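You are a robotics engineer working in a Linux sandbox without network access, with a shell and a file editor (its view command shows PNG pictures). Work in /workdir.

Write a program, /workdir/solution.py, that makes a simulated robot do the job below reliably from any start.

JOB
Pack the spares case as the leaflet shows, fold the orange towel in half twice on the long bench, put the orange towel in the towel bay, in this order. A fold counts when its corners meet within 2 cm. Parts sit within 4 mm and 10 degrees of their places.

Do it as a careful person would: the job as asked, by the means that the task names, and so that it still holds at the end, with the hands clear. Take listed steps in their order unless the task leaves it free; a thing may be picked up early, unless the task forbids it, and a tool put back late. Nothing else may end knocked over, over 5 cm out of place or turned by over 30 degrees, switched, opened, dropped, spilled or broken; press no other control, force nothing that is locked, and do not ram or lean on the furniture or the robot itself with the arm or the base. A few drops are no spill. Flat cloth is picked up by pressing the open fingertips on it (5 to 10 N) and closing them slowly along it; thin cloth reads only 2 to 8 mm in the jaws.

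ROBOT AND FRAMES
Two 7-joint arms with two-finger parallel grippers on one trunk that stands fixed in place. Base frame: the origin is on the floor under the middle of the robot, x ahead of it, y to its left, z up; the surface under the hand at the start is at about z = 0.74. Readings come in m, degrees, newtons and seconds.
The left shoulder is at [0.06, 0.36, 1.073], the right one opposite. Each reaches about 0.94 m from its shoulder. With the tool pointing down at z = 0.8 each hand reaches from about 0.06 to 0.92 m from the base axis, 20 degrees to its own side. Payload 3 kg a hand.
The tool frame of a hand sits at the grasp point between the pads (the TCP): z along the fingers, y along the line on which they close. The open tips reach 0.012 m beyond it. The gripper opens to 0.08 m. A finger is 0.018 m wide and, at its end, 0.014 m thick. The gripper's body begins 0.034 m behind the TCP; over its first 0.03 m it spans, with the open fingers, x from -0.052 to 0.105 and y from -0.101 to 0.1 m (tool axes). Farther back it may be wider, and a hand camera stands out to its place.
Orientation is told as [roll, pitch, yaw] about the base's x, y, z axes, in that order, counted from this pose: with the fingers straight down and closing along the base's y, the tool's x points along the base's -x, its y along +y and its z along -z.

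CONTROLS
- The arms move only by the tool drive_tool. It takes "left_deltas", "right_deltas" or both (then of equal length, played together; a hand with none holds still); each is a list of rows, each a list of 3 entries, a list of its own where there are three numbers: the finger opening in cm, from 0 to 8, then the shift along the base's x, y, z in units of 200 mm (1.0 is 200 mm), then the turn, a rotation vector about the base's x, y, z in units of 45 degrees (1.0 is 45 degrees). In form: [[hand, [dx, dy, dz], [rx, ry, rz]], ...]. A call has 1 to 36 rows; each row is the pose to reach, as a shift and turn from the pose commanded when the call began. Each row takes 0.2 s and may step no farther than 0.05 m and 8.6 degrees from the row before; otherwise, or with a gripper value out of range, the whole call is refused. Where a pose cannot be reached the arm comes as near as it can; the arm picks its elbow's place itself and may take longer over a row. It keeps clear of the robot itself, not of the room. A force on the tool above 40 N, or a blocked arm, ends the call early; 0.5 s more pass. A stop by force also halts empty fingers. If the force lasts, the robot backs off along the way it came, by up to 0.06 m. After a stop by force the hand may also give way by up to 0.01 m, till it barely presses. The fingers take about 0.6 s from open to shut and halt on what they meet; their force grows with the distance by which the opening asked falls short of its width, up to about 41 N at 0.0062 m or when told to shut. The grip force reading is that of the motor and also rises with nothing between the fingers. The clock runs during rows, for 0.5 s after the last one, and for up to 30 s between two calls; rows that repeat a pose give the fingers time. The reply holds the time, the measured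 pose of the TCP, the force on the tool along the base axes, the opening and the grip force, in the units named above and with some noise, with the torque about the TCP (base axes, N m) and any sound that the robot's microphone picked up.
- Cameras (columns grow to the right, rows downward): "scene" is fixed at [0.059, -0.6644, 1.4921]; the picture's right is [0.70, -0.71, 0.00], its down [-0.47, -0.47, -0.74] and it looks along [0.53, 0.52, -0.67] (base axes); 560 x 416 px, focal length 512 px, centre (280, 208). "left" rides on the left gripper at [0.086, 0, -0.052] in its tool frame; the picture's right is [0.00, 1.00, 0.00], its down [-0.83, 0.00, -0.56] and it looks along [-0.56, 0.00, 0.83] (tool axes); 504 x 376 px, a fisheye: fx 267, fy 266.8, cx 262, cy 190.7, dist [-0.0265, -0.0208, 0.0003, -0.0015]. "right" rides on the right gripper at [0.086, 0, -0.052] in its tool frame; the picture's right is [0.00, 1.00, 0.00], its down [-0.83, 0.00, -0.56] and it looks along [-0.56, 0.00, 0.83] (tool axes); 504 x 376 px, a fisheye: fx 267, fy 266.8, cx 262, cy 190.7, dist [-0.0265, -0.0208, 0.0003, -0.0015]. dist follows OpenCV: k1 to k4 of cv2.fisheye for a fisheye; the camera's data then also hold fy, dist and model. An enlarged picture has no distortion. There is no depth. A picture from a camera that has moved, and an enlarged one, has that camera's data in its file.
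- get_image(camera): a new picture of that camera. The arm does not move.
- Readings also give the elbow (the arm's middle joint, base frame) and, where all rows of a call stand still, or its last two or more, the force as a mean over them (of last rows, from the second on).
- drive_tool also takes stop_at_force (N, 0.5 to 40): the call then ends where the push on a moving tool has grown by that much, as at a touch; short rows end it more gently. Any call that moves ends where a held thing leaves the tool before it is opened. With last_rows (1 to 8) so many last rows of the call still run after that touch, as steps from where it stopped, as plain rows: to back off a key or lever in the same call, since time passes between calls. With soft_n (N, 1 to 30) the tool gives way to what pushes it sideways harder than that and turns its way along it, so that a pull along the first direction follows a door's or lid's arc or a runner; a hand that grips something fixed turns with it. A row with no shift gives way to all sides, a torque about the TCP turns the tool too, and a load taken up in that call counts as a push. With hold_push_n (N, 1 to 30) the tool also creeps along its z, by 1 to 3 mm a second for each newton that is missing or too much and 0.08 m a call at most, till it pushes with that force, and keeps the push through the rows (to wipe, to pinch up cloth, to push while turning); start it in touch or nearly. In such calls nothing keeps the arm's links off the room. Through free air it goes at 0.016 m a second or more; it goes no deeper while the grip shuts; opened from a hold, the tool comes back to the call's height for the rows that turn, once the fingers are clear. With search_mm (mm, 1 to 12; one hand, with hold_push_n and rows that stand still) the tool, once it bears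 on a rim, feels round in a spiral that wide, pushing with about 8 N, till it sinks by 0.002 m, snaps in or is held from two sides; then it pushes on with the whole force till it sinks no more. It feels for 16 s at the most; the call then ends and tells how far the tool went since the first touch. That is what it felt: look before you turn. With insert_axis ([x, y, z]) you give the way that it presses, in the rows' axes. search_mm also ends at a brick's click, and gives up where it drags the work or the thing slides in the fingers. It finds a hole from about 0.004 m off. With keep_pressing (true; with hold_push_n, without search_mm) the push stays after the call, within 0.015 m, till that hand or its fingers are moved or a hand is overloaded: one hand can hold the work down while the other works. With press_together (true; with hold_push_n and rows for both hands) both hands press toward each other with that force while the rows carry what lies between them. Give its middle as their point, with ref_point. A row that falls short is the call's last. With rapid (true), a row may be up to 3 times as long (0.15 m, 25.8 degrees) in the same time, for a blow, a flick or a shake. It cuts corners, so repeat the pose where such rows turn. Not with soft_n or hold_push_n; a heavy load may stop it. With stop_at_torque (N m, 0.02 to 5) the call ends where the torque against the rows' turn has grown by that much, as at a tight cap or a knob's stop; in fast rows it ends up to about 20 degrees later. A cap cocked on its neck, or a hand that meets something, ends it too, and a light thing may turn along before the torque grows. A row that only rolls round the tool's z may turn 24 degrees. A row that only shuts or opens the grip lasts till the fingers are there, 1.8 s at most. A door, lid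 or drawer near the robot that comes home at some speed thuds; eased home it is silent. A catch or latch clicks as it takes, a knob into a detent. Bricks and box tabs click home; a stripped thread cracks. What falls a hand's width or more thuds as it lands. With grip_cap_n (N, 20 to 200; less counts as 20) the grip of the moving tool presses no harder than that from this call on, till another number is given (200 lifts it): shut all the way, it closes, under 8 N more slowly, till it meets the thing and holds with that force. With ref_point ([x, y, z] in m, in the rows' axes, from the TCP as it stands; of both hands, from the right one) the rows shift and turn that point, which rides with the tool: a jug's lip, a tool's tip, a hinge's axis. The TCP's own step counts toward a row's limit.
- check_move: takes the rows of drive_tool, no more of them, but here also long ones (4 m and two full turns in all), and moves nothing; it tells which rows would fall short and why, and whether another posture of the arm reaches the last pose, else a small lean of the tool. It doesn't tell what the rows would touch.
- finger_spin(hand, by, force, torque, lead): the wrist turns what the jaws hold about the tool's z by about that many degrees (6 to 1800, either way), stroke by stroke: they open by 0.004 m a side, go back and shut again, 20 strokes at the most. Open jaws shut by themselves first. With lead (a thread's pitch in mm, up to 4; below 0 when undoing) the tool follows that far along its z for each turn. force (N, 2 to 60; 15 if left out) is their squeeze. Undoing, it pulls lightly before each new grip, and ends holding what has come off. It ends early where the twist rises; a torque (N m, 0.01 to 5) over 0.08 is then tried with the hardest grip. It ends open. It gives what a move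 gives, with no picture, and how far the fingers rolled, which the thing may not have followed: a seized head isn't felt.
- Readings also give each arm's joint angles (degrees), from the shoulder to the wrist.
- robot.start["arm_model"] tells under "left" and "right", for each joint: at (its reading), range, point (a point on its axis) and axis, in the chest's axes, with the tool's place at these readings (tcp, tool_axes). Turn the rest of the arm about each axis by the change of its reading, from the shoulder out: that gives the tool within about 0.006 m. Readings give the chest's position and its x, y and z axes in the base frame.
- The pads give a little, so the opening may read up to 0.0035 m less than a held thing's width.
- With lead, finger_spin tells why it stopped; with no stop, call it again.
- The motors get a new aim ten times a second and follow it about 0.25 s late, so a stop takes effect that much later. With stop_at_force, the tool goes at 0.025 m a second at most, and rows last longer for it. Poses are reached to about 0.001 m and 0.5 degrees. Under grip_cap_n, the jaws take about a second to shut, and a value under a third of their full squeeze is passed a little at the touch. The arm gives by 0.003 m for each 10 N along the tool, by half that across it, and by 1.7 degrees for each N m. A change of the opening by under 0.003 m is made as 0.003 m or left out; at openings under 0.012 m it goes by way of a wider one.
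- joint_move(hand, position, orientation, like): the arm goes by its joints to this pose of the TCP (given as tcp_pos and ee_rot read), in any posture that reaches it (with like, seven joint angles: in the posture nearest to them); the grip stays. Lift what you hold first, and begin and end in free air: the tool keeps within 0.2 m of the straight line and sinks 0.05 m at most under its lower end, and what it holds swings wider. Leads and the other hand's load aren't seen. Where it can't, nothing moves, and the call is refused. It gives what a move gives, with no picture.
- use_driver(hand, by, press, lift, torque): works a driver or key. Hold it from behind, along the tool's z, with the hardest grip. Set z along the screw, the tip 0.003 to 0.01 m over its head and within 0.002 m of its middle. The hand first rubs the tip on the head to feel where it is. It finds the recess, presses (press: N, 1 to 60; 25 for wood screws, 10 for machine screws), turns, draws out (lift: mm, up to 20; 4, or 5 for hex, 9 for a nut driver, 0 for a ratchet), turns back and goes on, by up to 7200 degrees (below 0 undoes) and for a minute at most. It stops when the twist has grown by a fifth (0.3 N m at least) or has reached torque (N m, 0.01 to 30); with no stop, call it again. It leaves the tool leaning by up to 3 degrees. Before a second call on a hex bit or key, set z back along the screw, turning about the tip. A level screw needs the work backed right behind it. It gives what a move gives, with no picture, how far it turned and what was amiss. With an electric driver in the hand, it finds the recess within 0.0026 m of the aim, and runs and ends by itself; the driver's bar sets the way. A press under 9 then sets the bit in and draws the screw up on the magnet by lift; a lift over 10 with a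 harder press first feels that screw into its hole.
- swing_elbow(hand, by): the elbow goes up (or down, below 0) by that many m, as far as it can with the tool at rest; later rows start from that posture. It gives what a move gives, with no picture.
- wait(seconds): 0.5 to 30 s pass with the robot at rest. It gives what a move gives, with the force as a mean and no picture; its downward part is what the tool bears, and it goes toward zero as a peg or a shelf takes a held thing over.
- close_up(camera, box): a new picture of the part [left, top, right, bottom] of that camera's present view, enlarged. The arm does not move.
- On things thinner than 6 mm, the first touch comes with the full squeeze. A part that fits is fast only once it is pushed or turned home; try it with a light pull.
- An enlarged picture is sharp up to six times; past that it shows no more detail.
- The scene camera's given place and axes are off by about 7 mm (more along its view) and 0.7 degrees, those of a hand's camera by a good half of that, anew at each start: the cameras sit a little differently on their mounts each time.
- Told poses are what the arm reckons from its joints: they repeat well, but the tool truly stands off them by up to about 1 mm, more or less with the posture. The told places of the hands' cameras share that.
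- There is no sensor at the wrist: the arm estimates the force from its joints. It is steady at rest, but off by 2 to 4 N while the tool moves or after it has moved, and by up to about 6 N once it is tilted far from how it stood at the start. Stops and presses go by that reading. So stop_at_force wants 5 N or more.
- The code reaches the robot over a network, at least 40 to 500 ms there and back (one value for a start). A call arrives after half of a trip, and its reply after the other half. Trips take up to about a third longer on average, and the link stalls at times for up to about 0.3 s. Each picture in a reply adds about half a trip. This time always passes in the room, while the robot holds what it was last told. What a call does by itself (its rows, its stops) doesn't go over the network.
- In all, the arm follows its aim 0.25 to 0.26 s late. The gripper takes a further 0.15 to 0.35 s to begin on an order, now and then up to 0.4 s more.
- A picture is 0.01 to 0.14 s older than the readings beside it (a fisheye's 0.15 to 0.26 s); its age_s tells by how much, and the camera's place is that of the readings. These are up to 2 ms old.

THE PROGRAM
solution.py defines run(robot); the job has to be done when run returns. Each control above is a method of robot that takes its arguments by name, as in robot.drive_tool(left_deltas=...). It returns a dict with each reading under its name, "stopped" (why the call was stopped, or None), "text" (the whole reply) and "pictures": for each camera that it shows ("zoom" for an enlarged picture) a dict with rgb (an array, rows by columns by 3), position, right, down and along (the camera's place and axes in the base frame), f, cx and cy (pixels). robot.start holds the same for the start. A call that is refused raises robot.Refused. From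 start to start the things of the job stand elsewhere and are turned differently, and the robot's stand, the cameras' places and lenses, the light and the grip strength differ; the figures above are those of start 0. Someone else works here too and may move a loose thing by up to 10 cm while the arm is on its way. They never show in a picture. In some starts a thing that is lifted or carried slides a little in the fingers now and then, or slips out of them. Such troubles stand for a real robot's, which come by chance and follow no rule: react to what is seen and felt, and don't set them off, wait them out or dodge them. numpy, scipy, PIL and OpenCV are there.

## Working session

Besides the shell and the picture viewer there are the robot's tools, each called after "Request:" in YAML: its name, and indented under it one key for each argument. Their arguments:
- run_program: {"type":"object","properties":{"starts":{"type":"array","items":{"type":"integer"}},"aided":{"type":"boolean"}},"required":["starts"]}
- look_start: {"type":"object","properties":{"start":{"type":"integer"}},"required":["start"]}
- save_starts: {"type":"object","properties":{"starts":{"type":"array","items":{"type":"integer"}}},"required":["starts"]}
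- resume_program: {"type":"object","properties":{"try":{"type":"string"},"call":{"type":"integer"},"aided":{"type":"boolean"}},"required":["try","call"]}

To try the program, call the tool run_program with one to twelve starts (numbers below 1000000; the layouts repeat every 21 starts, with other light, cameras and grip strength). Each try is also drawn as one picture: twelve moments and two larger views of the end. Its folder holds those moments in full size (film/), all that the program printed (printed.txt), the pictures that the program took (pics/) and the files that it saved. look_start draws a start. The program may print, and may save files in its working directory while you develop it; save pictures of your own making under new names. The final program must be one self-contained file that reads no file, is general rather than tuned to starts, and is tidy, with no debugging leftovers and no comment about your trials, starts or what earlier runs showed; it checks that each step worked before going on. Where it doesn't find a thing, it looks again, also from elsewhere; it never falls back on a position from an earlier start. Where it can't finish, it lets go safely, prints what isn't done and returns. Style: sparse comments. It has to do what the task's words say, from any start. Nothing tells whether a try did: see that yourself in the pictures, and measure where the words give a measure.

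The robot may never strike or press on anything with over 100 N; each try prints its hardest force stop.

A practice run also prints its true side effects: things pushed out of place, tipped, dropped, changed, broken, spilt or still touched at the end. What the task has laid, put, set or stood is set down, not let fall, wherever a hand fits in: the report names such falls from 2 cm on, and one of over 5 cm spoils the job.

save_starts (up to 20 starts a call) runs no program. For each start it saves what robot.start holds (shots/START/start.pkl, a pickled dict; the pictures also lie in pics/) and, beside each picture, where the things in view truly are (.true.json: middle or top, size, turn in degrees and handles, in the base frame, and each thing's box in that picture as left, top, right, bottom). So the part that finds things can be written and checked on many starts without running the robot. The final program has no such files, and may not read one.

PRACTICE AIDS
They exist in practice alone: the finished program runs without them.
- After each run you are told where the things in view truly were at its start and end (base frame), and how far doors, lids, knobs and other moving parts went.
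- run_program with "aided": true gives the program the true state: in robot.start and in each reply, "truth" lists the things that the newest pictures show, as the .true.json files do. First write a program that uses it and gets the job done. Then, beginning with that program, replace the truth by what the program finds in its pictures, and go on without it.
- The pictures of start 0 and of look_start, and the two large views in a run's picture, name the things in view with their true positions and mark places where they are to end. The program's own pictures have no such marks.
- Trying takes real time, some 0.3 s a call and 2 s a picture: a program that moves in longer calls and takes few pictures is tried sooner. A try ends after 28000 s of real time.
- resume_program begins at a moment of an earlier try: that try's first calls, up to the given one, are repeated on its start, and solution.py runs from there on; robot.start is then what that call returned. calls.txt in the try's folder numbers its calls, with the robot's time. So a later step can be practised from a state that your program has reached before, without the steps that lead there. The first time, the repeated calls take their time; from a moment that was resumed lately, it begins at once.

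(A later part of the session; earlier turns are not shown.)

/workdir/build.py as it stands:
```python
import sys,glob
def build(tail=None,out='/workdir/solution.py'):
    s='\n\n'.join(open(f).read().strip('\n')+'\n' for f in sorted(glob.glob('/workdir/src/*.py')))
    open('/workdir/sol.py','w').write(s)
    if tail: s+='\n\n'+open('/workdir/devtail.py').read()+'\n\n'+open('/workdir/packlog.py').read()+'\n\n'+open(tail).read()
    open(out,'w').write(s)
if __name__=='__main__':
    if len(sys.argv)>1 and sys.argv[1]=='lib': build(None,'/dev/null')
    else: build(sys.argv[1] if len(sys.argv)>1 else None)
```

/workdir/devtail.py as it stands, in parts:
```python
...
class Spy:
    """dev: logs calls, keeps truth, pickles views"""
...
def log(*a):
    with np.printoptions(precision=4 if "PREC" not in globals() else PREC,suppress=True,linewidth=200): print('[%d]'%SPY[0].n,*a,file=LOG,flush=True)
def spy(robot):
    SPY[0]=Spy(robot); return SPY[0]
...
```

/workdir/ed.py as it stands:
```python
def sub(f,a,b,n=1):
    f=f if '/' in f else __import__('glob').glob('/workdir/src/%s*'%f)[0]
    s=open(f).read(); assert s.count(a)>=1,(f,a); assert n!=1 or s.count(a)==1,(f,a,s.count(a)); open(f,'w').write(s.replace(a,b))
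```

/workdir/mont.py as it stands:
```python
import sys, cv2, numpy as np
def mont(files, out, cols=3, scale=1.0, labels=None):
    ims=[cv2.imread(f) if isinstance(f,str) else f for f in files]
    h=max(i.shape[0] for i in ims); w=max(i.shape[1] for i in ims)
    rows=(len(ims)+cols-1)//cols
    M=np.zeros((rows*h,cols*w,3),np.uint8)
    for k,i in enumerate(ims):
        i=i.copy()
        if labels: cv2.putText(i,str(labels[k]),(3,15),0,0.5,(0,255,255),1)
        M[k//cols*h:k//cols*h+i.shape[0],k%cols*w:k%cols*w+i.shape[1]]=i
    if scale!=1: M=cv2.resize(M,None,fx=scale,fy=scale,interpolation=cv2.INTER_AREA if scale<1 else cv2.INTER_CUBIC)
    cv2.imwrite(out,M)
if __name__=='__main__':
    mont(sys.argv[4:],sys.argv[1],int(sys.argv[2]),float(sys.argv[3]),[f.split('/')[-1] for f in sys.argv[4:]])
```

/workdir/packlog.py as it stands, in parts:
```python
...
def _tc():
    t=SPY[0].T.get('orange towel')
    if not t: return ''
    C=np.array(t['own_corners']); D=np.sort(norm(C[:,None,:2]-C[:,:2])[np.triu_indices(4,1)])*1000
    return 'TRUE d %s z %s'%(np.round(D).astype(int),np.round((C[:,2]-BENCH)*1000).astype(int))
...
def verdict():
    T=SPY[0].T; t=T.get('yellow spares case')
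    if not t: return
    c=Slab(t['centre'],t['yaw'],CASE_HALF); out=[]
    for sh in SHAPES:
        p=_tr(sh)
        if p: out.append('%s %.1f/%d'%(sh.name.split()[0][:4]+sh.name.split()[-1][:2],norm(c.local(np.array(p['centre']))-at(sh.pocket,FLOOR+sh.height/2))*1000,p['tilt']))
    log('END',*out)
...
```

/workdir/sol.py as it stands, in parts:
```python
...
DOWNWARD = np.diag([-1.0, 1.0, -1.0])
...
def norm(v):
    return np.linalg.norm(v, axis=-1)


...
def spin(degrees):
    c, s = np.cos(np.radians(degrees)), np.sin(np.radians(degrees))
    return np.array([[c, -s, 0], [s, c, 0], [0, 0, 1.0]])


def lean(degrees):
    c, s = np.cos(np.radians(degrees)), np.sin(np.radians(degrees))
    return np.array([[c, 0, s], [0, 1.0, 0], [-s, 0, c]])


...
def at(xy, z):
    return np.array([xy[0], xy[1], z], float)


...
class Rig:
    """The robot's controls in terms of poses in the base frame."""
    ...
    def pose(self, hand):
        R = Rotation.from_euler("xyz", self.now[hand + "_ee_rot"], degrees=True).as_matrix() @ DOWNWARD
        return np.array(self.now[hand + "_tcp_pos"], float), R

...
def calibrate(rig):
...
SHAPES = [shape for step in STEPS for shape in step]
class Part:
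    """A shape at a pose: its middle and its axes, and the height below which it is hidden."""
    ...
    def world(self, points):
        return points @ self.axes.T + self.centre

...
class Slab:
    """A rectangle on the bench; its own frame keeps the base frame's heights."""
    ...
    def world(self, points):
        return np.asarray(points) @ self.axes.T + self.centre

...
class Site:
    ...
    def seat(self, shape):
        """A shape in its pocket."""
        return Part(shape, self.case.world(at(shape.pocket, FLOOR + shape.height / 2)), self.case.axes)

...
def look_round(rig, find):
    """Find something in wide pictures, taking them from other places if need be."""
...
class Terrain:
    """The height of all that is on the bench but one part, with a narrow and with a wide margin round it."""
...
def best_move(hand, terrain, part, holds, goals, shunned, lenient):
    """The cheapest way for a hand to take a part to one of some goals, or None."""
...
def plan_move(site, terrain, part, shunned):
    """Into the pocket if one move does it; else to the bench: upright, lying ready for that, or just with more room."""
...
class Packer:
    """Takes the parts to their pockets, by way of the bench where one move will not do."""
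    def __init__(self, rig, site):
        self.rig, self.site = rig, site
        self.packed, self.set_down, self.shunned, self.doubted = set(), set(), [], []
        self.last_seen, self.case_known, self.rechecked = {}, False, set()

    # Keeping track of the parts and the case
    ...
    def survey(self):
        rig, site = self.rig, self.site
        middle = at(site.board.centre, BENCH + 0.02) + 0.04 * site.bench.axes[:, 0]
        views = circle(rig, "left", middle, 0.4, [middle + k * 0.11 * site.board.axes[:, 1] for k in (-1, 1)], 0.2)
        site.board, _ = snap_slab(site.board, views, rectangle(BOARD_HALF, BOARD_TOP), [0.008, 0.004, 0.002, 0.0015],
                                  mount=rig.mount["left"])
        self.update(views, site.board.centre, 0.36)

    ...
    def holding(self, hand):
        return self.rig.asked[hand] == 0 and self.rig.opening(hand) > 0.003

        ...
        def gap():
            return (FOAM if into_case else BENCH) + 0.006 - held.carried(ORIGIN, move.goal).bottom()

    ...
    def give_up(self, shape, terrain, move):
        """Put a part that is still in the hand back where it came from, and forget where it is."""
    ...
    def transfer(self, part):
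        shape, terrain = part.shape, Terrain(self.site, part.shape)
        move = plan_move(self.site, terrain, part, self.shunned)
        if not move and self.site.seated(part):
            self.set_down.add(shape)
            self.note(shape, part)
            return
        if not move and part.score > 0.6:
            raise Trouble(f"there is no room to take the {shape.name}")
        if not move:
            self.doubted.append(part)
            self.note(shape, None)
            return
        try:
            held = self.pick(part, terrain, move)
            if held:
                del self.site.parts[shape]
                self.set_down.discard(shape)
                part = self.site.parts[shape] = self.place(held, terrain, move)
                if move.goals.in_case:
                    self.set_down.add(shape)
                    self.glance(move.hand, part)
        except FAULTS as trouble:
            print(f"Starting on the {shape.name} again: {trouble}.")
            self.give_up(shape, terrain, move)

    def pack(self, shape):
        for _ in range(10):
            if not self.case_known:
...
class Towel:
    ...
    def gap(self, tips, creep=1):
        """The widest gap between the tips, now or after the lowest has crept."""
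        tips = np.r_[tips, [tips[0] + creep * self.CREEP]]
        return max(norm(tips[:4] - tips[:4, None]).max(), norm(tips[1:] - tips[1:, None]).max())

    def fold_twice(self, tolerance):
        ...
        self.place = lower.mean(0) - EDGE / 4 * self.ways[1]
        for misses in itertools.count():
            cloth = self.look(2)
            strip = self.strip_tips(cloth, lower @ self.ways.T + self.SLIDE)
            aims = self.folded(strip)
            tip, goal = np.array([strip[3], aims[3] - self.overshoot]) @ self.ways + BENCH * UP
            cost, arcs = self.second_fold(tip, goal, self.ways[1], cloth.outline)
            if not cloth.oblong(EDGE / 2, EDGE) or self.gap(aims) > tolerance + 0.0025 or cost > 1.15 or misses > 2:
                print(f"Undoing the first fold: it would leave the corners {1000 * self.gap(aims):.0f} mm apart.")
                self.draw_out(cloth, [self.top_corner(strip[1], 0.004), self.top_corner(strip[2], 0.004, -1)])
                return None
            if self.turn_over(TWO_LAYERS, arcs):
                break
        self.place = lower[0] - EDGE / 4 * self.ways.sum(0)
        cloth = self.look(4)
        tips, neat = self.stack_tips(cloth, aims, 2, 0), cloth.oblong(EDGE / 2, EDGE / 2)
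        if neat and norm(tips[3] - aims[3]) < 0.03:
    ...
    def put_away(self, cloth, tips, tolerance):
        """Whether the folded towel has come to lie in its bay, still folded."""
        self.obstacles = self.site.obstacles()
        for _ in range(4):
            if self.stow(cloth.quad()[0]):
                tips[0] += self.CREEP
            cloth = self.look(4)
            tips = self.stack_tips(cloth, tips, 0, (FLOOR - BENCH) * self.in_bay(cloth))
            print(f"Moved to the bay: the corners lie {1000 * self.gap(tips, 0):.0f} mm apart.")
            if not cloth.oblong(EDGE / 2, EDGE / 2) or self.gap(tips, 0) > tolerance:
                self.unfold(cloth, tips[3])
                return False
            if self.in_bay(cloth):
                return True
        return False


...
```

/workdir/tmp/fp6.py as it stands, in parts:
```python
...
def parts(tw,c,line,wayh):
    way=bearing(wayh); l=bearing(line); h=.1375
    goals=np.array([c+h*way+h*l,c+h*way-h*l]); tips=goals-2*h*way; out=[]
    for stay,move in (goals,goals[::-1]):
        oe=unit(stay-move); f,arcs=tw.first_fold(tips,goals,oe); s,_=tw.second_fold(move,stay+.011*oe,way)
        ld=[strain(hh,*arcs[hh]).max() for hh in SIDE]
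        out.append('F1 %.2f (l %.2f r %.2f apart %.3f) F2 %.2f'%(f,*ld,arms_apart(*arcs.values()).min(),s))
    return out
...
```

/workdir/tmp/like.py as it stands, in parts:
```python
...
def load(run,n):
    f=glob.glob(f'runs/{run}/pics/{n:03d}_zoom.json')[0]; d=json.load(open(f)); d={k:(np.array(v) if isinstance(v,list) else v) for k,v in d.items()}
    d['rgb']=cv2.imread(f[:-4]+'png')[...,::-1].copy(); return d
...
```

```bash
cd /workdir; sed -n '/^def joint_angles\|^def posture/,/^class Rig/p' src/00_core.py | head -150; sed -n '/    def drive/,/    def gather/p' src/00_core.py; cat src/50_planning.py
```

```text
def posture(hand, p, R):
    """Wrist, elbow and joints 5 to 7 of an arm with its elbow up, for stacks of tool poses."""
    shoulder = SHOULDER[hand]
    upper, fore = 0.3266, 0.3928
    z = R[..., 2]
    flange = p - 0.207 * z
    out = unit((flange - shoulder) * [1, 1, 0])
    offset = unit(np.cross(z, np.cross(out, UP)))
    for _ in range(8):
        wrist = flange - 0.088 * offset
        span = norm(wrist - shoulder)
        line = unit(wrist - shoulder)
        across = unit(np.cross(UP, line))
        over = np.cross(line, across)
        s = np.clip(span, 0.1, upper + fore - 1e-3)
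        a = np.arccos((upper ** 2 + s ** 2 - fore ** 2) / (2 * upper * s))[..., None]
        b = np.arccos((fore ** 2 + s ** 2 - upper ** 2) / (2 * fore * s))[..., None] + 0.2116
        forearm = np.cos(b) * line - np.sin(b) * over
        offset = unit(offset + unit(forearm - np.sum(forearm * z, -1, keepdims=True) * z))
    elbow = shoulder + upper * (np.cos(a) * line + np.sin(a) * over)
    hinge = np.cross(offset, z)
    q7 = np.degrees(np.arctan2(np.sum(offset * R[..., 1], -1), -np.sum(offset * R[..., 0], -1)))
    return wrist, elbow, span, angle(hinge, across), angle(forearm, z), wrap(SIDE[hand] * -q7 + 45) - 45


def strain(hand, p, R, nearest=0.3):
    """How awkward tool poses are for an arm: 0 is easy, 1 and more is out of reach."""
    wrist, _, span, q5, q6, q7 = posture(hand, p, R)
    return np.max([(span - 0.62) / 0.09, 1 + (nearest - span) / 0.1, (q5 - 45) / 70, (29 - q6) / 32, (q6 - 115) / 40,
                   (np.abs(q7 + 45) - 115) / 42, 6 - norm(wrist - SHOULDER[OTHER[hand]]) / 0.05, 0 * span], axis=0)


def arms_apart(left, right):
    """The room between the forearms and wrists of the two arms, for stacks of their tool poses."""
    t = np.linspace(0, 1, 7)[:, None]
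    links = []
    for hand, (p, R) in zip(SIDE, (left, right)):
        wrist, elbow, tip, z = (v[..., None, :] for v in (*posture(hand, p, R)[:2], p, R[..., 2]))
        links.append(np.concatenate([elbow + t * (wrist - elbow), tip - (0.14 + 0.12 * t) * z], -2))
    return norm(links[0][..., None, :] - links[1][..., None, :, :]).min((-1, -2)) - 0.11


def leaning(hand, p, R, degrees):
    """Tool axes with the fingers leaning away from the shoulder, which stretches the reach."""
    axis = np.cross(unit((p - SHOULDER[hand]) * [1, 1, 0]), UP)
    return turn(np.radians(degrees) * axis) @ R


def eased(hand, p, R, limit=0.7):
    """The tool's axes, leaning no more than the reach calls for."""
    leans = np.array(sorted(range(-24, 40, 3), key=abs))
    options = leaning(hand, p, R, leans[:, None])
    load = strain(hand, np.tile(p, (len(options), 1)), options)
    return options[np.argmin(np.maximum(load, limit) + 0.003 * np.abs(leans))]


def viewpoint(hand, eye, target, yaw):
    """The easiest tool pose, turned little from a yaw, with the camera at an eye and facing a target; and its cost."""
    yaws = np.arange(0, 360, 15)
    R = np.array([turn(swing(tool(y) @ SIGHT, target - eye)) @ tool(y) for y in yaws])
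    p = eye - R @ LENS
    cost = np.maximum(strain(hand, p, R), 0.5) + 0.001 * np.abs(wrap(yaws - yaw)) + 0.004 * angle(R[..., 2], -UP)
    return (p[cost.argmin()], R[cost.argmin()]), cost.min()


def route(hand, start, end, t):
    """Poses at the fractions t of the way between two, turning so that the wrist stays within its range."""
    (yaw0, tilt0), (yaw1, tilt1) = yaw_and_tilt(start[1]), yaw_and_tilt(end[1])
    middle0, middle1 = (heading(p - SHOULDER[hand]) - 45 * SIDE[hand] for p in (start[0], end[0]))
    wound0, wound1 = SIDE[hand] * (posture(hand, *map(np.array, zip(start, end)))[-1] + 45)
    sweep = (wound1 + wrap(yaw1 - middle1 - wound1)) - (wound0 + wrap(yaw0 - middle0 - wound0)) + wrap(middle1 - middle0)
    if abs(sweep) > 335 and norm((end[0] - start[0])[:2]) < 0.1:
        sweep = wrap(sweep)
    t = np.asarray(t)[:, None]
    R = turn(tilt0 + t * (tilt1 - tilt0)) @ turn(np.radians(yaw0 + t * sweep) * UP) @ DOWNWARD
    return start[0] + t * (end[0] - start[0]), R


def rows_needed(hand, start, end):
    _, R = route(hand, start, end, np.linspace(0, 1, 13))
    turning = np.degrees(norm(Rotation.from_matrix(R[1:] @ R[:-1].transpose(0, 2, 1)).as_rotvec())).max() * 12
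    return max(norm(end[0] - start[0]) / 0.048, turning / 8.2)


class Rig:
    def drive(self, rows, **options):
        """Play rows of (position, axes, opening) for one or both hands; returns why they were stopped, if they were."""
        count = len(next(iter(rows.values())))
        for first in range(0, count, 36):
            deltas = {}
            for hand, poses in rows.items():
                p0, R0 = poses[first - 1][:2] if first else self.pose(hand)
                deltas[hand + "_deltas"] = [
                    [float(np.clip(g * 100, 0, 8)), ((p - p0) / 0.2).tolist(),
                     (np.degrees(turn_between(R0, R)) / 45).tolist()] for p, R, g in poses[first:first + 36]]
                self.asked[hand] = poses[first:first + 36][-1][2]
            try:
                self.now = self.robot.drive_tool(**deltas, **options)
            except self.robot.Refused as refusal:
                raise Trouble(f"a move was refused ({refusal})") from None
            if self.now["stopped"] or "out of reach" in self.now["text"]:
                return self.now["stopped"] or "out of reach"
        return None

    def move_both(self, stops, grip=None, pace=1.0, rest=0, **options):
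        """Move hands through as many stops each, in step."""
        rows = {hand: [] for hand in stops}
        paths = [[self.pose(hand), *stops[hand]] for hand in stops]
        for legs in zip(*[list(zip(path, path[1:])) for path in paths]):
            count = int(max(rows_needed(hand, *leg) for hand, leg in zip(stops, legs)) / pace) + 1
            for hand, leg in zip(stops, legs):
                g = self.asked[hand] if grip is None else grip
                rows[hand] += [(p, R, g) for p, R in zip(*route(hand, *leg, np.arange(1, count + 1) / count))]
        return self.drive({hand: poses + poses[-1:] * rest for hand, poses in rows.items()}, **options)

    def move(self, hand, *stops, **options):
        return self.move_both({hand: stops}, **options)

    def go(self, stops, **options):
        """Like move_both, for free air: a move that is cut short is an error."""
        stopped = self.move_both(stops, **options)
        if stopped:
            raise Trouble(f"a move was cut short ({stopped})")

    def over(self, hand, height=SAFE):
        p, R = self.pose(hand)
        return at(p, max(p[2], height)), R

    def park(self, *hands):
        """Take empty hands up and out to their sides, with the elbows up."""
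        homes = {hand: (np.array([0.4, 0.63 * SIDE[hand], 1.05]), tool(0)) for hand in hands}
        away = [hand for hand in hands if self.miss(hand, *homes[hand]) > 0.02]
        if away and self.move_both({hand: [self.over(hand), homes[hand]] for hand in away}):
            for hand in away:
                self.move(hand, self.over(hand))
                self.move(hand, homes[hand])
        for hand in away:
            bent = np.abs(self.now[hand + "_joint angles"])[[2, 4]].max() > 65
            if (bent or self.miss(hand, *homes[hand]) > 0.02) and not self.unwind(hand, *homes[hand]):
                raise Trouble(f"the {hand} arm cannot be parked")

    def unwind(self, hand, p, R):
        """Go by the joints to a pose, with the elbow up and a little outward; whether the arm could."""
        wrist, *_, q7 = posture(hand, p, R)
        like = [-SIDE[hand] * heading(wrist - SHOULDER[hand]) - 24, 30, 22, 115, -20, 40, q7 + 14]
        angles = Rotation.from_matrix(R @ DOWNWARD).as_euler("xyz", degrees=True)
        try:
            self.now = self.robot.joint_move(hand=hand, position=p.tolist(), orientation=angles.tolist(),
                                             like=[float(q) for q in like])
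        except self.robot.Refused:
            return False
        return True

    def untwist(self, hand):
        """Put an empty arm right if its wrist has got wound the other way round."""
        if abs(self.now[hand + "_joint angles"][6] - posture(hand, *self.pose(hand))[-1]) > 100:
            self.move(hand, self.over(hand))
            p = self.pose(hand)[0] + 0.03 * UP
            self.unwind(hand, p, tool(heading(p - SHOULDER[hand])))

    def gather(self, poses, grip):
# ---------------------------------------------------------------- planning how to move a part

def hand_skin():
    """Points on the shut gripper, and the way each of them goes as it opens."""
    points, ways = [], []
    for k, (low, high) in enumerate(hand_boxes(0)):
        spacing = 0.006 if k < 4 else 0.011 if k in (4, 6, 7, 8) else 0.02
        grid = np.array(list(itertools.product(*[np.linspace(a, b, int((b - a) / spacing) + 2) for a, b in zip(low, high)])))
        grid = grid[(grid == high).any(1) | (grid == low)[:, :2].any(1)]
        points.append(grid)
        ways.append(np.tile([0, 0.5 * np.sign(low[1] + high[1]) * (k < 4), 0], (len(grid), 1)))
    return np.float32(np.concatenate(points)), np.float32(np.concatenate(ways))


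class Terrain:
    """The height of all that is on the bench but one part, with a narrow and with a wide margin round it."""
    CELL, CORNER, SIZE = 0.001, np.array([0.0, -1.0]), (1800, 1300)
    SKIN, WAYS = hand_skin()

    def __init__(self, site, without):
        height = np.full(self.SIZE, BENCH, np.float32)

        def paint(points):
            cells = np.int32((points[:, :2] - self.CORNER) / self.CELL)
            cv2.fillConvexPoly(height, cv2.convexHull(cells), float(points[:, 2].max()))

        paint(site.board.corners(BOARD_TOP))
        paint(site.case.corners(RIM))
        paint(site.case.world(box_corners([-0.094, -0.171, FOAM], [0.094, -0.011, FOAM])))
        paint(site.case.world(box_corners([-0.093, -0.006, FLOOR], [0.093, 0.171, FLOOR])))
        pieces = [part.world(shape.rings[i:i + 2].reshape(-1, 3)) for shape, part in site.parts.items()
                  if shape is not without for i in range(len(shape.materials))]
        part = site.parts[without]
        if len(site.towel):
            on_top = norm((site.towel - part.centre)[:, :2]).min() < 0.03
            pieces.append(site.towel * [1, 1, 0] + (part.bottom() - 0.008 if on_top else BENCH + 0.06) * UP)
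        if site.leaflet:
            # The leaflet gets a margin, unless the part lies at its foot.
            near = site.leaflet.local(part.skin())[:, 1].max()
            foot = np.interp(near, [-0.14, -0.12, -0.097, -0.085], [-0.115, -0.095, -0.095, -0.083])
            pieces += [site.leaflet.world(box_corners([-0.225, foot + y, 0], [0.225, 0.11, BENCH + z]))
                       for y, z in np.linspace([0, 0.007], [0.134, 0.272], 40)]
        for piece in sorted(pieces, key=lambda piece: piece[:, 2].max()):
            paint(piece)
        self.heights = np.dstack([cv2.dilate(height, cv2.getStructuringElement(cv2.MORPH_ELLIPSE, (size, size)))
                                  for size in (3, 11)])

    def headroom(self, points):
        cells = np.int32((points[..., :2] - np.float32(self.CORNER)) / self.CELL)
        under = self.heights[cells[..., 1].clip(0, self.SIZE[0] - 1), cells[..., 0].clip(0, self.SIZE[1] - 1)]
        return (points[..., 2:] - under).min(-2)

    def clearance(self, p, R, openings):
        """For stacks of poses: how far the hand could sink, with the narrow and with the wide margin."""
        points = self.SKIN + np.float32(openings).reshape(-1, 1, 1) * self.WAYS
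        return self.headroom(points @ np.float32(R).transpose(0, 2, 1) + np.float32(p)[:, None])

    def cost(self, hand, p, R, openings, lenient=False):
        """For stacks of poses that the hand comes down to: a cost, infinite where it cannot."""
        load = np.maximum(strain(hand, p, R, 0.202), strain(hand, p * [1, 1, 0] + SAFE * UP, R, 0.202))
        cost = np.where((load < 0.85 + 0.1 * lenient) & (R[:, 2, 2] < -0.3), np.maximum(load - 0.45, 0) ** 2 * 3, np.inf)
        for chunk in np.array_split(np.nonzero(cost < np.inf)[0], len(p) // 500 + 1):
            narrow, wide = self.clearance(p[chunk], R[chunk], openings[chunk]).T
            cost[chunk] += np.where(narrow > 0.0015 - 0.003 * lenient, 0.3 * ramp(wide, 0.003, 0)
                                    + 0.25 * ramp(narrow, 0.006, 0.0015) + ramp(narrow, 0.0015, -0.0015), np.inf)
        return cost


class Holds:
    """Ways to hold a shape: poses of the tool in its frame, the widths there and all over, and a cost for each."""

    def __init__(self, p, R, width, girth, cost):
        self.p, self.R, self.width, self.girth, self.cost = p, R, width, girth, cost

    def __getitem__(self, which):
        return Holds(self.p[which], self.R[which], self.width[which], self.girth[which], self.cost[which])

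    def clear_in(self, shape, postures):
        """The holds that keep the hand off the bench while the shape rests on it in one of some postures."""
        corners = np.concatenate([box_corners(*box) for box in hand_boxes(0.03)])
        lowest = [self.p @ axes[2] + (axes[2] @ self.R @ corners.T).min(1) + shape.depth(axes) for axes in postures]
        return self[np.max(lowest, axis=0) > 0.0015]

    def poses(self, centres, axes):
        """The tool's poses for each hold (rows) with the part in each of some poses."""
        return centres + np.einsum("mij,nj->nmi", axes, self.p), axes @ self.R[:, None]

    def costs(self, hand, terrain, centres, axes, play, lenient=False):
        p, R = self.poses(centres, axes)
        openings = np.repeat(self.girth + 2 * play, len(axes))
        return terrain.cost(hand, p.reshape(-1, 3), R.reshape(-1, 3, 3), openings, lenient).reshape(p.shape[:2])


def find_holds(shape, pitches, asides, short=0.0):
    """The holds at some angles to the shape's axis, with the TCP on the axis or some way back from it.

    The fingertips may fall a little short of the axis.
    """
    yaws, levels = [0] if shape.round else [0, 90], np.arange(0.008, shape.height + 0.009, 0.002) - shape.height / 2
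    yaw, pitch, level, aside = np.array(list(itertools.product(yaws, pitches, levels, asides))).T
    R = np.array([tool(*angles) for angles in zip(yaw, pitch)])
    p = level[:, None] * UP - aside[:, None] * unit(R[..., 2] * [1, 1, 0])
    widths = 2 * (shape.widths[0] + shape.widths[1] * (yaw[:, None] > 0))
    girth = widths.max(1)
    x, _, z = np.moveaxis((shape.levels[:, None] * UP - p[:, None]) @ R, -1, 0)
    depth = np.min([0.009 - np.abs(x), TIP + short - z, z + 0.008], axis=0)
    width = (widths * (depth > -0.001)).max(1)
    touch = ramp(depth, 0.0005, 0.005) * (widths > width[:, None] - (0.009 if shape.soft else 0.0012))
    grip = np.minimum(touch.sum(1) * shape.height / len(shape.levels), 0.009)
    lever = np.abs(touch @ shape.levels) / (touch.sum(1) + 1e-6) * np.abs(np.sin(np.radians(pitch)))
    clear = hand_gaps(p, R, 0.08, shape.skin)[:, 4:].min(1) > 0.005
    grip = grip * clear * (width > 0.008) * (width > (0.9 if shape.soft else 0.5) * girth)
    slant = np.abs(pitch) * (np.abs(pitches).min() == 0)
    cost = 0.6 * (1 - grip / grip.max()) + 4 * lever + 8 * aside + 0.008 * slant + 0.3 * (yaw > 0)
    holds = Holds(p, R, width, girth, cost + 0.3 * (width < 0.75 * widths.max(1)))
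    return holds[grip > (0.5 if shape.soft else 0.25) * grip.max()]


def end_holds(shape):
    """The holds on a lying shape's two ends."""
    downs = [[1.0, 0, 0]] if shape.round else [[0, 1.0, 0], [0, -1.0, 0]]
    options = list(itertools.product(downs, (UP, -UP), (0, 0.004, 0.008), (0, -0.004, 0.004)))
    R = np.array([np.c_[np.cross(across, down), across, down] for down, across, _, _ in options])
    p = np.array([axes @ [aside, 0, -back] for axes, (_, _, back, aside) in zip(R, options)])
    width = np.full(len(p), shape.height)
    return Holds(p, R, width, width, 30 * norm(p))


def skew_holds(part):
    """The holds from above at any angle to a part as it lies; the jaws turn it as they shut."""
    yaw, pitch, back, aside = np.array(list(itertools.product(
        range(0, 360, 15), (0, 12, -12, -22), (0, 0.004, 0.008), (0, 0.004)))).T
    R, axes = np.array([tool(*angles) for angles in zip(yaw, pitch)]), levelled(part)
    across = (part.skin() - part.centre) @ R[..., 1].T
    p = np.einsum("nij,jn->ni", R, [aside, (across.max(0) + across.min(0)) / 2, -back])
    girth = np.ptp(across, axis=0)
    cost = 20 * (girth - girth.min()) + 0.008 * np.abs(pitch) + 30 * (back + aside)
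    return Holds(p @ axes, axes.T @ R, np.full(len(p), 0.009), girth, cost)[girth < 0.072]


def turns(shape):
    """The turns about its axis that leave a shape as it is."""
    return np.array([spin(yaw) for yaw in range(0, 360, 15 if shape.round else 180)])


def levelled(part):
    """The part with its y axis level, if it is round."""
    if not part.shape.round:
        return part.axes
    y = unit(np.cross(UP, part.axis)) if 3 < part.tilt() < 177 else unit(np.cross(part.axis, [1, 0, 0]))
    return np.c_[np.cross(y, part.axis), y, part.axis]


class Goals:
    """Poses in which a part may be let go, with a cost for each."""

    def __init__(self, centres, axes, cost, in_case):
        self.centres, self.axes = np.repeat(centres, len(axes), axis=0), np.tile(axes, (len(centres), 1, 1))
        self.cost, self.in_case, self.play = np.repeat(cost, len(axes)), in_case, 0.003 if in_case else 0.007

    def costs(self, hand, terrain, holds, lenient=False):
        return self.cost + holds.costs(hand, terrain, self.centres, self.axes, self.play, lenient)


def pocket_goals(site, shape):
    """In the pocket, or a little short of its floor where the fingers have no room."""
    seat, short = site.seat(shape), np.array([0, 0.003, 0.006, 0.008])
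    return Goals(seat.centre + short[:, None] * UP, seat.axes @ turns(shape), 30 * short, True)


def bench_goals(site, shape, postures):
    """On free spots of the bench that the right hand reaches well."""
    spots = site.spots(0.02)
    others = np.concatenate([site.towel] + [part.skin() for other, part in site.parts.items() if other is not shape])
    room = np.minimum(site.room(spots), norm(spots[:, None, :2] - others[::3, :2]).min(1))
    load = strain("right", spots + 0.04 * UP, np.tile(tool(45), (len(spots), 1, 1)))
    cost = 8 * np.maximum(0.075 - room, 0) + np.maximum(load - 0.4, 0) + 0.2 * norm(spots - at(site.board.centre, BENCH))
    chosen = []
    for i in np.argsort(cost):
        if room[i] > 0.035 and len(chosen) < 8 and all(norm(spots[i] - spots[k]) > 0.06 for k in chosen):
            chosen.append(i)
    axes = np.array([spin(yaw) @ R for yaw in range(0, 360, 20) for R in postures])
    return Goals(spots[chosen] + shape.depth(axes[0]) * UP, axes, cost[chosen], False)


class Move:
    """A hand, its hold on a part, its pose and the jaws' play at the pick, and where the part is to go."""

    def __init__(self, cost, hand, hold, pose, play, goals, goal):
        self.cost, self.hand, self.hold, self.pose, self.goals, self.goal = cost, hand, hold, pose, goals, goal
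        self.width, self.girth, self.opening = hold.width[0], hold.girth[0], hold.girth[0] + 2 * play


def best_move(hand, terrain, part, holds, goals, shunned, lenient):
    """The cheapest way for a hand to take a part to one of some goals, or None."""
    axes = levelled(part) @ turns(part.shape)
    p, R = holds.poses(part.centre, axes)
    play = 0.0025 if lenient else PLAY
    picks = holds.cost[:, None] + holds.costs(hand, terrain, part.centre, axes, play, lenient) + 0.4 * np.abs(R[..., 2, 1])
    for other in shunned:
        picks += 0.5 * (norm(p - other[0]) < 0.008) * (norm(R - other[1]).max(-1) < 0.4)
    best = None
    for i in np.argsort(picks.min(1))[:60]:
        if not picks[i].min() + goals.cost.min() < (best.cost if best else np.inf):
            break
        q, S = (stack[0] for stack in holds[[i]].poses(goals.centres, goals.axes))
        total = (picks[i][:, None] + goals.costs(hand, terrain, holds[[i]])
                 + 0.0005 * angle(R[i, :, None, :, 0], S[:, :, 0]))
        j, k = np.unravel_index(total.argmin(), total.shape)
        if total[j, k] < (best.cost if best else np.inf):
            best = Move(total[j, k], hand, holds[[i]], (p[i, j], R[i, j]), play, goals, (q[k], S[k]))
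    return best


def plan_move(site, terrain, part, shunned):
    """Into the pocket if one move does it; else to the bench: upright, lying ready for that, or just with more room."""
    shape, tilt = part.shape, part.tilt()
    standing, inverted = [np.eye(3)], [lean(180)]
    lying = [lean(side) @ spin(0 if shape.round else 90) for side in (90, -90)]

    def holds_for(postures, pitches, asides):
        return find_holds(shape, pitches, asides).clear_in(shape, postures)

    def staged(postures, next_holds):
        goals, ready = bench_goals(site, shape, postures), next_holds.clear_in(shape, postures)
        ready = ready[np.argsort(ready.cost)[:16]]
        goals.cost += np.min([ready.costs(hand, terrain, goals.centres, goals.axes, PLAY) for hand in SIDE],
                             axis=(0, 1), initial=np.inf)
        return goals

    def options():
        if tilt < 50:
            yield 0, ["right"], holds_for(standing, (0, 12, -12, 24, -24, 35), [0]), pocket_goals(site, shape)
            yield 1, SIDE, holds_for(standing, (0, 15, -15, 30, -30, 45), [0]), bench_goals(site, shape, standing)
            return
        righting = holds_for(standing, (55, 62, 70, -35, -40), np.arange(0, 0.0115, 0.0016))
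        if tilt < 125:
            yield 0, SIDE, righting, bench_goals(site, shape, standing)
        pitches = (90, -90, 75, -75, 105, -105) if tilt < 125 else (145, 140, -125, -120)
        laying, goals = holds_for(lying, pitches, np.arange(0, 0.009, 0.002)), staged(lying, righting)
        yield 1.5, SIDE, laying, goals
        yield 2, SIDE, end_holds(shape), goals
        if tilt > 125:
            yield 3, SIDE, holds_for(inverted, (180, 165, -165, 150, -150), [0]), staged(inverted, laying)

    def last_resorts():
        """A part that has fallen into a corner is taken by as much of it as the fingertips reach."""
        pitches = np.outer([1, -1], tilt + np.array([0, -15, 15, -30, 30])).ravel()
        holds = find_holds(shape, pitches, np.arange(0, 0.0165, 0.002), 0.4 * shape.radius)
        postures = standing if tilt < 40 else lying if tilt < 140 else inverted
        yield 0, SIDE, holds.clear_in(shape, postures), bench_goals(site, shape, postures)
        if 40 <= tilt < 140:
            yield 0.5, SIDE, end_holds(shape), bench_goals(site, shape, lying)
        yield 1, SIDE, skew_holds(part), bench_goals(site, shape, [levelled(part)])

    def choose(choices, lenient):
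        best, least = None, np.inf
        for penalty, hands, holds, goals in choices:
            for move in filter(None, [best_move(hand, terrain, part, holds, goals, shunned, lenient) for hand in hands]):
                if move.cost + penalty < least:
                    best, least = move, move.cost + penalty
            if least < 1.25:
                break
        return best

    return choose(options(), False) or (None if site.seated(part) else choose(last_resorts(), True))
```

```bash
cd /workdir; cp solution.py solution_109.py; cp -r src src_bak19; cat > tmp/ed20.py <<'E'
import sys; sys.path.insert(0,'/workdir')
from ed import sub
sub('50','def best_move(hand, terrain, part, holds, goals, shunned, lenient):','def best_move(hand, terrain, part, holds, goals, shunned, unreached, lenient):')
sub('50','''        j, k = np.unravel_index(total.argmin(), total.shape)
''','''        for other in unreached:
            if other.hand == hand:
                total += 0.4 + 0.4 * (norm(q - other.goal[0]) < 0.12) + 0.6 * (norm(S - other.goal[1]).max(-1) < 0.9)
        j, k = np.unravel_index(total.argmin(), total.shape)
''')
sub('50','def plan_move(site, terrain, part, shunned):','def plan_move(site, terrain, part, shunned, unreached):')
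sub('50','''            for move in filter(None, [best_move(hand, terrain, part, holds, goals, shunned, lenient) for hand in hands]):
                if move.cost + penalty < least:
''','''            for hand in hands:
                move = best_move(hand, terrain, part, holds, goals, shunned, unreached, lenient)
                if move and move.cost + penalty < least:
''')
sub('55','''        self.last_seen, self.case_known, self.rechecked = {}, False, set()
''','''        self.last_seen, self.case_known, self.rechecked, self.unreached = {}, False, set(), []
''')
sub('55','plan_move(self.site, terrain, part, self.shunned)','plan_move(self.site, terrain, part, self.shunned, self.unreached)')
sub('55','''            self.give_up(shape, terrain, move)

    def pack(self, shape):
''','''            if "out of reach" in str(trouble) and self.holding(move.hand):
                self.unreached.append(move)
            self.give_up(shape, terrain, move)

    def pack(self, shape):
        self.unreached = []
''')
sub('70','''print(f"Undoing the first fold: it would leave the corners {1000 * self.gap(aims):.0f} mm apart.")''','''print("The first fold will not do; spreading the towel again.")''')
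sub('70','''print(f"Moved to the bay: the corners lie''','''print(f"After the move to the bay the corners lie''')
E
python3 tmp/ed20.py; grep -n 'plan_move\|best_move' packlog.py dv.py; cat > exp_vi.py <<'E'
import os
LIMIT=300
_get=Spy.__getattr__
def _limited(s,name):
    if s.__dict__.get('time',0)>LIMIT: raise SystemExit('dev limit')
    return _get(s,name)
Spy.__getattr__=_limited
_run=run
def run(robot):
    robot=spy(robot); log(os.getcwd())
    try:
        if int(os.getcwd().split('start')[-1])%21!=1: _run(robot)
        else:
            rig=Rig(robot); calibrate(rig); site=look_round(rig,find_site); packer=Packer(rig,site); packer.survey()
            for sh in SHAPES:
                if sh.name in ('seal pot',): packer.pack(sh)
            for sh in SHAPES:
                if sh.name=='valve insert': packer.pack(sh)
            raise SystemExit('dev end')
    finally: verdict(); log('END towel',_tc(),'t',robot.time,'real',time.time()-T0)
E
python3 build.py; python3 tmp/names.py sol.py; cp solution.py solution_clean.py; python3 build.py exp_vi.py; grep -n -A6 '_pm\b\|def _plan' solution.py | head -30
```

```text
packlog.py:37:_wrap(None,'plan_move',_mv)
undefined set()
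unused [] set() set()
long []
```

Request:
run_program:
  starts: [127,148,151]
  aided: true

```text
start 127: the program crashed; ended at 219 s after 102 calls; force stops 0; side effects: none; picture: runs/110_start127/film.png
truly, at the start (base frame, m): yellow spares case middle [0.591, -0.452, 0.755], turned -88.0 degrees; green grease pot middle [0.566, 0.153, 0.764], turned -1.0 degrees; orange seal pot middle [0.564, 0.021, 0.755], turned -2.0 degrees; blue line spool middle [0.392, 0.113, 0.759], turned -48.0 degrees; teal defog bottle middle [0.751, 0.107, 0.754], turned -92.0 degrees; marker beacon middle [0.425, 0.216, 0.779], turned -69.0 degrees; black valve stopper middle [0.691, 0.033, 0.754], turned -153.0 degrees; brass valve insert middle [0.678, 0.244, 0.751], turned 164.0 degrees; pink mouthpiece middle [0.554, 0.218, 0.767], turned 84.0 degrees; purple torch battery middle [0.697, 0.151, 0.78], turned -88.0 degrees; inflator nipple middle [0.545, 0.107, 0.769], turned -176.0 degrees; orange towel middle [0.641, -0.125, 0.761], its own corners [[0.598, -0.162, 0.743], [0.564, -0.066, 0.752], [0.622, -0.03, 0.782], [0.74, -0.242, 0.743]], 37% lying open; long bench top [0.749, -0.69, 0.74], turned -90.0 degrees; towel bay top [0.673, -0.449, 0.745], turned -88.0 degrees; spares board middle [0.555, 0.14, 0.748], turned -90.0 degrees
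truly, at the end (base frame, m): yellow spares case middle [0.591, -0.452, 0.755], turned -88.0 degrees; green grease pot middle [0.566, 0.153, 0.764], turned -1.0 degrees; orange seal pot middle [0.548, -0.454, 0.765], turned -51.0 degrees; blue line spool middle [0.392, 0.113, 0.759], turned -48.0 degrees; teal defog bottle middle [0.751, 0.107, 0.754], turned -92.0 degrees; marker beacon middle [0.425, 0.216, 0.779], turned -69.0 degrees; black valve stopper middle [0.691, 0.033, 0.754], turned -153.0 degrees; brass valve insert middle [0.446, -0.484, 0.757], turned 62.0 degrees; pink mouthpiece middle [0.554, 0.218, 0.767], turned 84.0 degrees; purple torch battery middle [0.697, 0.151, 0.78], turned -88.0 degrees; inflator nipple middle [0.545, 0.107, 0.769], turned -176.0 degrees; orange towel middle [0.641, -0.125, 0.761], its own corners [[0.598, -0.162, 0.743], [0.564, -0.066, 0.752], [0.622, -0.03, 0.782], [0.74, -0.242, 0.743]], 37% lying open; long bench top [0.749, -0.69, 0.74], turned -90.0 degrees; towel bay top [0.673, -0.449, 0.745], turned -88.0 degrees
truly, parts that move: door lever turns from 0 (shut) to 40 (open) degrees: -0 at the start, -0 to -0 on the way, -0 at the end
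dev end

start 148: the program crashed; ended at 211 s after 102 calls; force stops 0; side effects: none; picture: runs/110_start148/film.png
truly, at the start (base frame, m): yellow spares case middle [0.591, -0.452, 0.755], turned -88.0 degrees; green grease pot middle [0.566, 0.153, 0.764], turned -1.0 degrees; orange seal pot middle [0.564, 0.021, 0.755], turned -2.0 degrees; blue line spool middle [0.392, 0.113, 0.759], turned -48.0 degrees; teal defog bottle middle [0.751, 0.107, 0.754], turned -92.0 degrees; marker beacon middle [0.425, 0.216, 0.779], turned -70.0 degrees; black valve stopper middle [0.691, 0.033, 0.754], turned -153.0 degrees; brass valve insert middle [0.679, 0.244, 0.751], turned 164.0 degrees; pink mouthpiece middle [0.554, 0.218, 0.767], turned 83.0 degrees; purple torch battery middle [0.697, 0.151, 0.78], turned -88.0 degrees; inflator nipple middle [0.545, 0.107, 0.769], turned -176.0 degrees; orange towel middle [0.641, -0.125, 0.761], its own corners [[0.598, -0.163, 0.743], [0.564, -0.066, 0.752], [0.622, -0.03, 0.782], [0.74, -0.242, 0.743]], 37% lying open; long bench top [0.749, -0.69, 0.74], turned -90.0 degrees; towel bay top [0.673, -0.449, 0.745], turned -88.0 degrees; spares board middle [0.555, 0.14, 0.748], turned -90.0 degrees
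truly, at the end (base frame, m): yellow spares case middle [0.591, -0.452, 0.755], turned -88.0 degrees; green grease pot middle [0.566, 0.153, 0.764], turned -1.0 degrees; orange seal pot middle [0.548, -0.454, 0.765], turned -43.0 degrees; blue line spool middle [0.392, 0.113, 0.759], turned -48.0 degrees; teal defog bottle middle [0.751, 0.107, 0.754], turned -92.0 degrees; marker beacon middle [0.425, 0.216, 0.779], turned -70.0 degrees; black valve stopper middle [0.691, 0.033, 0.754], turned -153.0 degrees; brass valve insert middle [0.447, -0.484, 0.757], turned 42.0 degrees; pink mouthpiece middle [0.554, 0.218, 0.767], turned 83.0 degrees; purple torch battery middle [0.697, 0.151, 0.78], turned -88.0 degrees; inflator nipple middle [0.545, 0.107, 0.769], turned -176.0 degrees; orange towel middle [0.641, -0.125, 0.761], its own corners [[0.598, -0.163, 0.743], [0.564, -0.066, 0.752], [0.622, -0.03, 0.782], [0.74, -0.242, 0.743]], 37% lying open; long bench top [0.749, -0.69, 0.74], turned -90.0 degrees; towel bay top [0.673, -0.449, 0.745], turned -88.0 degrees
truly, parts that move: door lever turns from 0 (shut) to 40 (open) degrees: -0 at the start, -0 to -0 on the way, -0 at the end
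dev end

start 151: the program crashed; ended at 304 s after 149 calls; force stops 0; side effects: none; picture: runs/110_start151/film.png
truly, at the start (base frame, m): yellow spares case middle [0.484, -0.255, 0.755], turned -5.0 degrees; green grease pot middle [0.559, 0.266, 0.764], turned -91.0 degrees; orange seal pot middle [0.476, 0.369, 0.768], turned -180.0 degrees; blue line spool middle [0.345, 0.358, 0.761], turned 172.0 degrees; teal defog bottle middle [0.592, 0.334, 0.782], turned -67.0 degrees; marker beacon middle [0.41, 0.292, 0.779], turned 132.0 degrees; black valve stopper middle [0.446, 0.171, 0.755], turned 89.0 degrees; brass valve insert middle [0.355, 0.253, 0.76], turned -13.0 degrees; pink mouthpiece middle [0.669, 0.214, 0.759], turned 83.0 degrees; purple torch battery middle [0.395, 0.378, 0.78], turned -143.0 degrees; inflator nipple middle [0.545, 0.357, 0.769], turned -75.0 degrees; orange towel middle [0.604, 0.037, 0.763], its own corners [[0.588, -0.006, 0.743], [0.523, 0.067, 0.757], [0.553, 0.125, 0.77], [0.638, -0.052, 0.747]], 27% lying open; long bench top [0.699, -0.54, 0.74], turned -90.0 degrees; towel bay top [0.492, -0.174, 0.745], turned -5.0 degrees; spares board middle [0.495, 0.306, 0.748], turned -91.0 degrees; spares leaflet middle [0.933, -0.08, 0.873], turned -99.0 degrees
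truly, at the end (base frame, m): yellow spares case middle [0.485, -0.252, 0.755], turned -6.0 degrees; green grease pot middle [0.42, -0.288, 0.761], turned -33.0 degrees; orange seal pot middle [0.481, -0.293, 0.765], turned -155.0 degrees; blue line spool middle [0.541, -0.299, 0.758], turned 148.0 degrees; teal defog bottle middle [0.592, 0.334, 0.782], turned -67.0 degrees; marker beacon middle [0.41, 0.292, 0.779], turned 132.0 degrees; black valve stopper middle [0.446, 0.171, 0.755], turned 89.0 degrees; brass valve insert middle [0.355, 0.253, 0.76], turned -13.0 degrees; pink mouthpiece middle [0.417, -0.342, 0.764], turned 175.0 degrees; purple torch battery middle [0.395, 0.378, 0.78], turned -143.0 degrees; inflator nipple middle [0.545, 0.357, 0.769], turned -75.0 degrees; orange towel middle [0.604, 0.037, 0.763], its own corners [[0.588, -0.006, 0.743], [0.523, 0.067, 0.756], [0.553, 0.125, 0.77], [0.638, -0.052, 0.747]], 27% lying open; long bench top [0.699, -0.54, 0.74], turned -90.0 degrees; towel bay top [0.494, -0.17, 0.745], turned -6.0 degrees; spares board middle [0.495, 0.306, 0.748], turned -91.0 degrees
Starting on the line spool again: the part has slipped out.
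Starting on the marker beacon again: the case may have moved.
dev limit
```

```bash
cd /workdir; python3 build.py; cmp solution.py solution_clean.py && echo clean; grep 'PLAN.*valve\|END l' runs/110_start1{27,48}/log.txt | cut -c1-190
cat > tmp/ur.py <<'E'
import sys,pickle; sys.path.insert(0,'/workdir')
from dv import *
from sol import *
S=pickle.load(open('tmp/sites.pkl','rb')); site=S[1][1]; N={s.name:s for s in SHAPES}
site.parts={N[n]:site.seat(N[n]) for n in ('line spool','seal pot','grease pot','mouthpiece','marker beacon','defog bottle')}
site.parts[N['torch battery']]=Part(N['torch battery'],np.array([.697,.151,.78]),np.eye(3))
site.parts[N['inflator nipple']]=Part(N['inflator nipple'],np.array([.545,.107,.769]),np.eye(3))
site.parts[N['valve stopper']]=Part(N['valve stopper'],np.array([.691,.033,.754]),spin(27)@lean(90))
sh=N['valve insert']
for yaw in (90,):
  for side in (90,-90):
    part=site.parts[sh]=Part(sh,np.array([.677,.245,.751]),spin(yaw)@lean(side)); T=Terrain(site,sh); un=[]; shn=[]
    for k in range(4):
        m=plan_move(site,T,part,shn,un); print(side,k,m.hand,'%.2f'%m.cost,m.pose[0].round(3),m.goal[0].round(3),np.round(Rotation.from_matrix(m.goal[1]@DOWNWARD).as_euler('xyz',degrees=True)),flush=True); un.append(m); shn.append(m.pose)
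E
timeout 70 python3 tmp/ur.py
python3 - <<'E'
import sys; sys.path.insert(0,'/workdir')
from sol import *
order=['grease pot','seal pot','line spool','defog bottle','marker beacon','valve stopper','valve insert','mouthpiece','torch battery','inflator nipple']
R={105:((.507,-.4),-1,[(.444,-.441),(.506,-.443),(.566,-.443),(.512,-.498),(.567,-.5),(.479,-.545),(.529,-.545),(.448,-.497),(.435,-.545),(.572,-.548)],[(.555,-.278),(.554,-.266),(.556,-.272),(.555,-.276)]),
109:((.485,-.261),-6,[(.42,-.297),(.482,-.303),(.541,-.309),(.481,-.359),(.536,-.365),(.445,-.403),(.495,-.408),(.417,-.353),(.403,-.398),(.538,-.413)],[(.558,-.118),(.56,-.122),(.548,-.126),(.555,-.115)]),
110:((.538,-.491),94,[(.584,-.55),(.58,-.487),(.575,-.428),(.636,-.476),(.631,-.422),(.686,-.505),(.682,-.453),(.64,-.541),(.689,-.547),(.678,-.41)],[(.541,-.547),(.528,-.54),(.532,-.556),(.538,-.554)]),
115:((.541,-.499),154,[(.615,-.489),(.56,-.462),(.506,-.435),(.58,-.409),(.529,-.384),(.63,-.379),(.585,-.357),(.638,-.438),(.668,-.399),(.546,-.338)],[(.588,-.561),(.584,-.542),(.587,-.56),(.58,-.562)]),
117:((.5,-.447),16,[(.452,-.505),(.511,-.488),(.569,-.47),(.533,-.54),(.587,-.526),(.515,-.594),(.563,-.58),(.471,-.558),(.473,-.605),(.605,-.57)],[(.544,-.416),(.544,-.418),(.546,-.414),(.539,-.416)]),
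120:((.858,-.28),-118,[(.85,-.205),(.821,-.261),(.793,-.313),(.768,-.24),(.742,-.289),(.739,-.19),(.716,-.235),(.798,-.183),(.759,-.152),(.697,-.273)],[(.857,-.334),(.858,-.341),(.855,-.346),(.851,-.349)])}
N={s.name:s for s in SHAPES}
for s,(c,y,P,C) in R.items():
    e=min((np.array([norm(Slab(c,y+d,[1,1]).world(at(N[n].pocket,0))[:2]-p) for n,p in zip(order,P)]) for d in np.linspace(-.5,.5,11)),key=lambda e:(e**2).sum()); C=np.array(C)
    print(s,'parts max mm %.1f'%(1000*e.max()),'corners mm %.1f'%(1000*norm(C-C[:,None]).max()))
E
ls runs | head -5
```

```text
clean
runs/110_start127/log.txt:[75] PLAN t=156 valve insert left cost 0.29 hold [ 5.  0. 24.] pitch 55 w 22.2 bench [0.678 0.257 0.758] [ 0.458 -0.024  0.764]
runs/110_start127/log.txt:[87] PLAN t=183 valve insert right cost 0.28 hold [ 0.  0. 24.] pitch 0 w 22.2 case [ 0.46  -0.02   0.764] [ 0.445 -0.483  0.775]
runs/110_start127/log.txt:[102] END linesp 646.5/19 sealpo 2.1/0 greapo 544.8/0 moutmo 618.5/0 markbe 736.8/0 defobo 624.2/90 valvin 2.2/0 valvst 526.1/77 inflni 639.4/0 torcba 596.5/0
runs/110_start148/log.txt:[75] PLAN t=148 valve insert left cost 0.55 hold [ 6.  0. 22.] pitch 55 w 22.2 bench [0.679 0.254 0.757] [ 0.495 -0.024  0.762]
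runs/110_start148/log.txt:[87] PLAN t=174 valve insert right cost 0.28 hold [ 0.  0. 24.] pitch 0 w 22.2 case [ 0.5   -0.02   0.764] [ 0.446 -0.483  0.775]
runs/110_start148/log.txt:[102] END linesp 646.5/19 sealpo 2.1/0 greapo 544.8/0 moutmo 618.5/0 markbe 736.8/0 defobo 624.2/90 valvin 2.0/0 valvst 526.1/77 inflni 639.4/0 torcba 596.5/0
90 0 left 0.51 [0.677 0.255 0.757] [ 0.439 -0.026  0.762] [   0.   55. -100.]
90 1 left 1.39 [0.677 0.257 0.761] [ 0.511 -0.237  0.764] [  0. -35. -20.]
90 2 left 2.25 [0.677 0.255 0.757] [ 0.474 -0.082  0.762] [   0.   55. -160.]
90 3 left 3.27 [0.677 0.255 0.761] [ 0.45  -0.02   0.762] [  0. -35. 180.]
-90 0 left 0.20 [0.677 0.245 0.759] [ 0.44  -0.02   0.759] [   0.    0. -100.]
-90 1 left 0.76 [0.677 0.237 0.759] [ 0.452 -0.143  0.759] [   0.    0. -160.]
-90 2 left 1.95 [0.677 0.245 0.759] [ 0.5   -0.02   0.759] [  0.   0. 140.]
-90 3 left 2.45 [0.677 0.247 0.759] [ 0.462 -0.141  0.759] [  0.  15. -40.]
105 parts max mm 2.0 corners mm 12.0
109 parts max mm 1.7 corners mm 13.0
110 parts max mm 2.3 corners mm 17.2
115 parts max mm 2.4 corners mm 20.4
117 parts max mm 2.5 corners mm 7.3
120 parts max mm 2.1 corners mm 16.2
003_start0
004_start0
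005_start0
005_start1
005_start12
```

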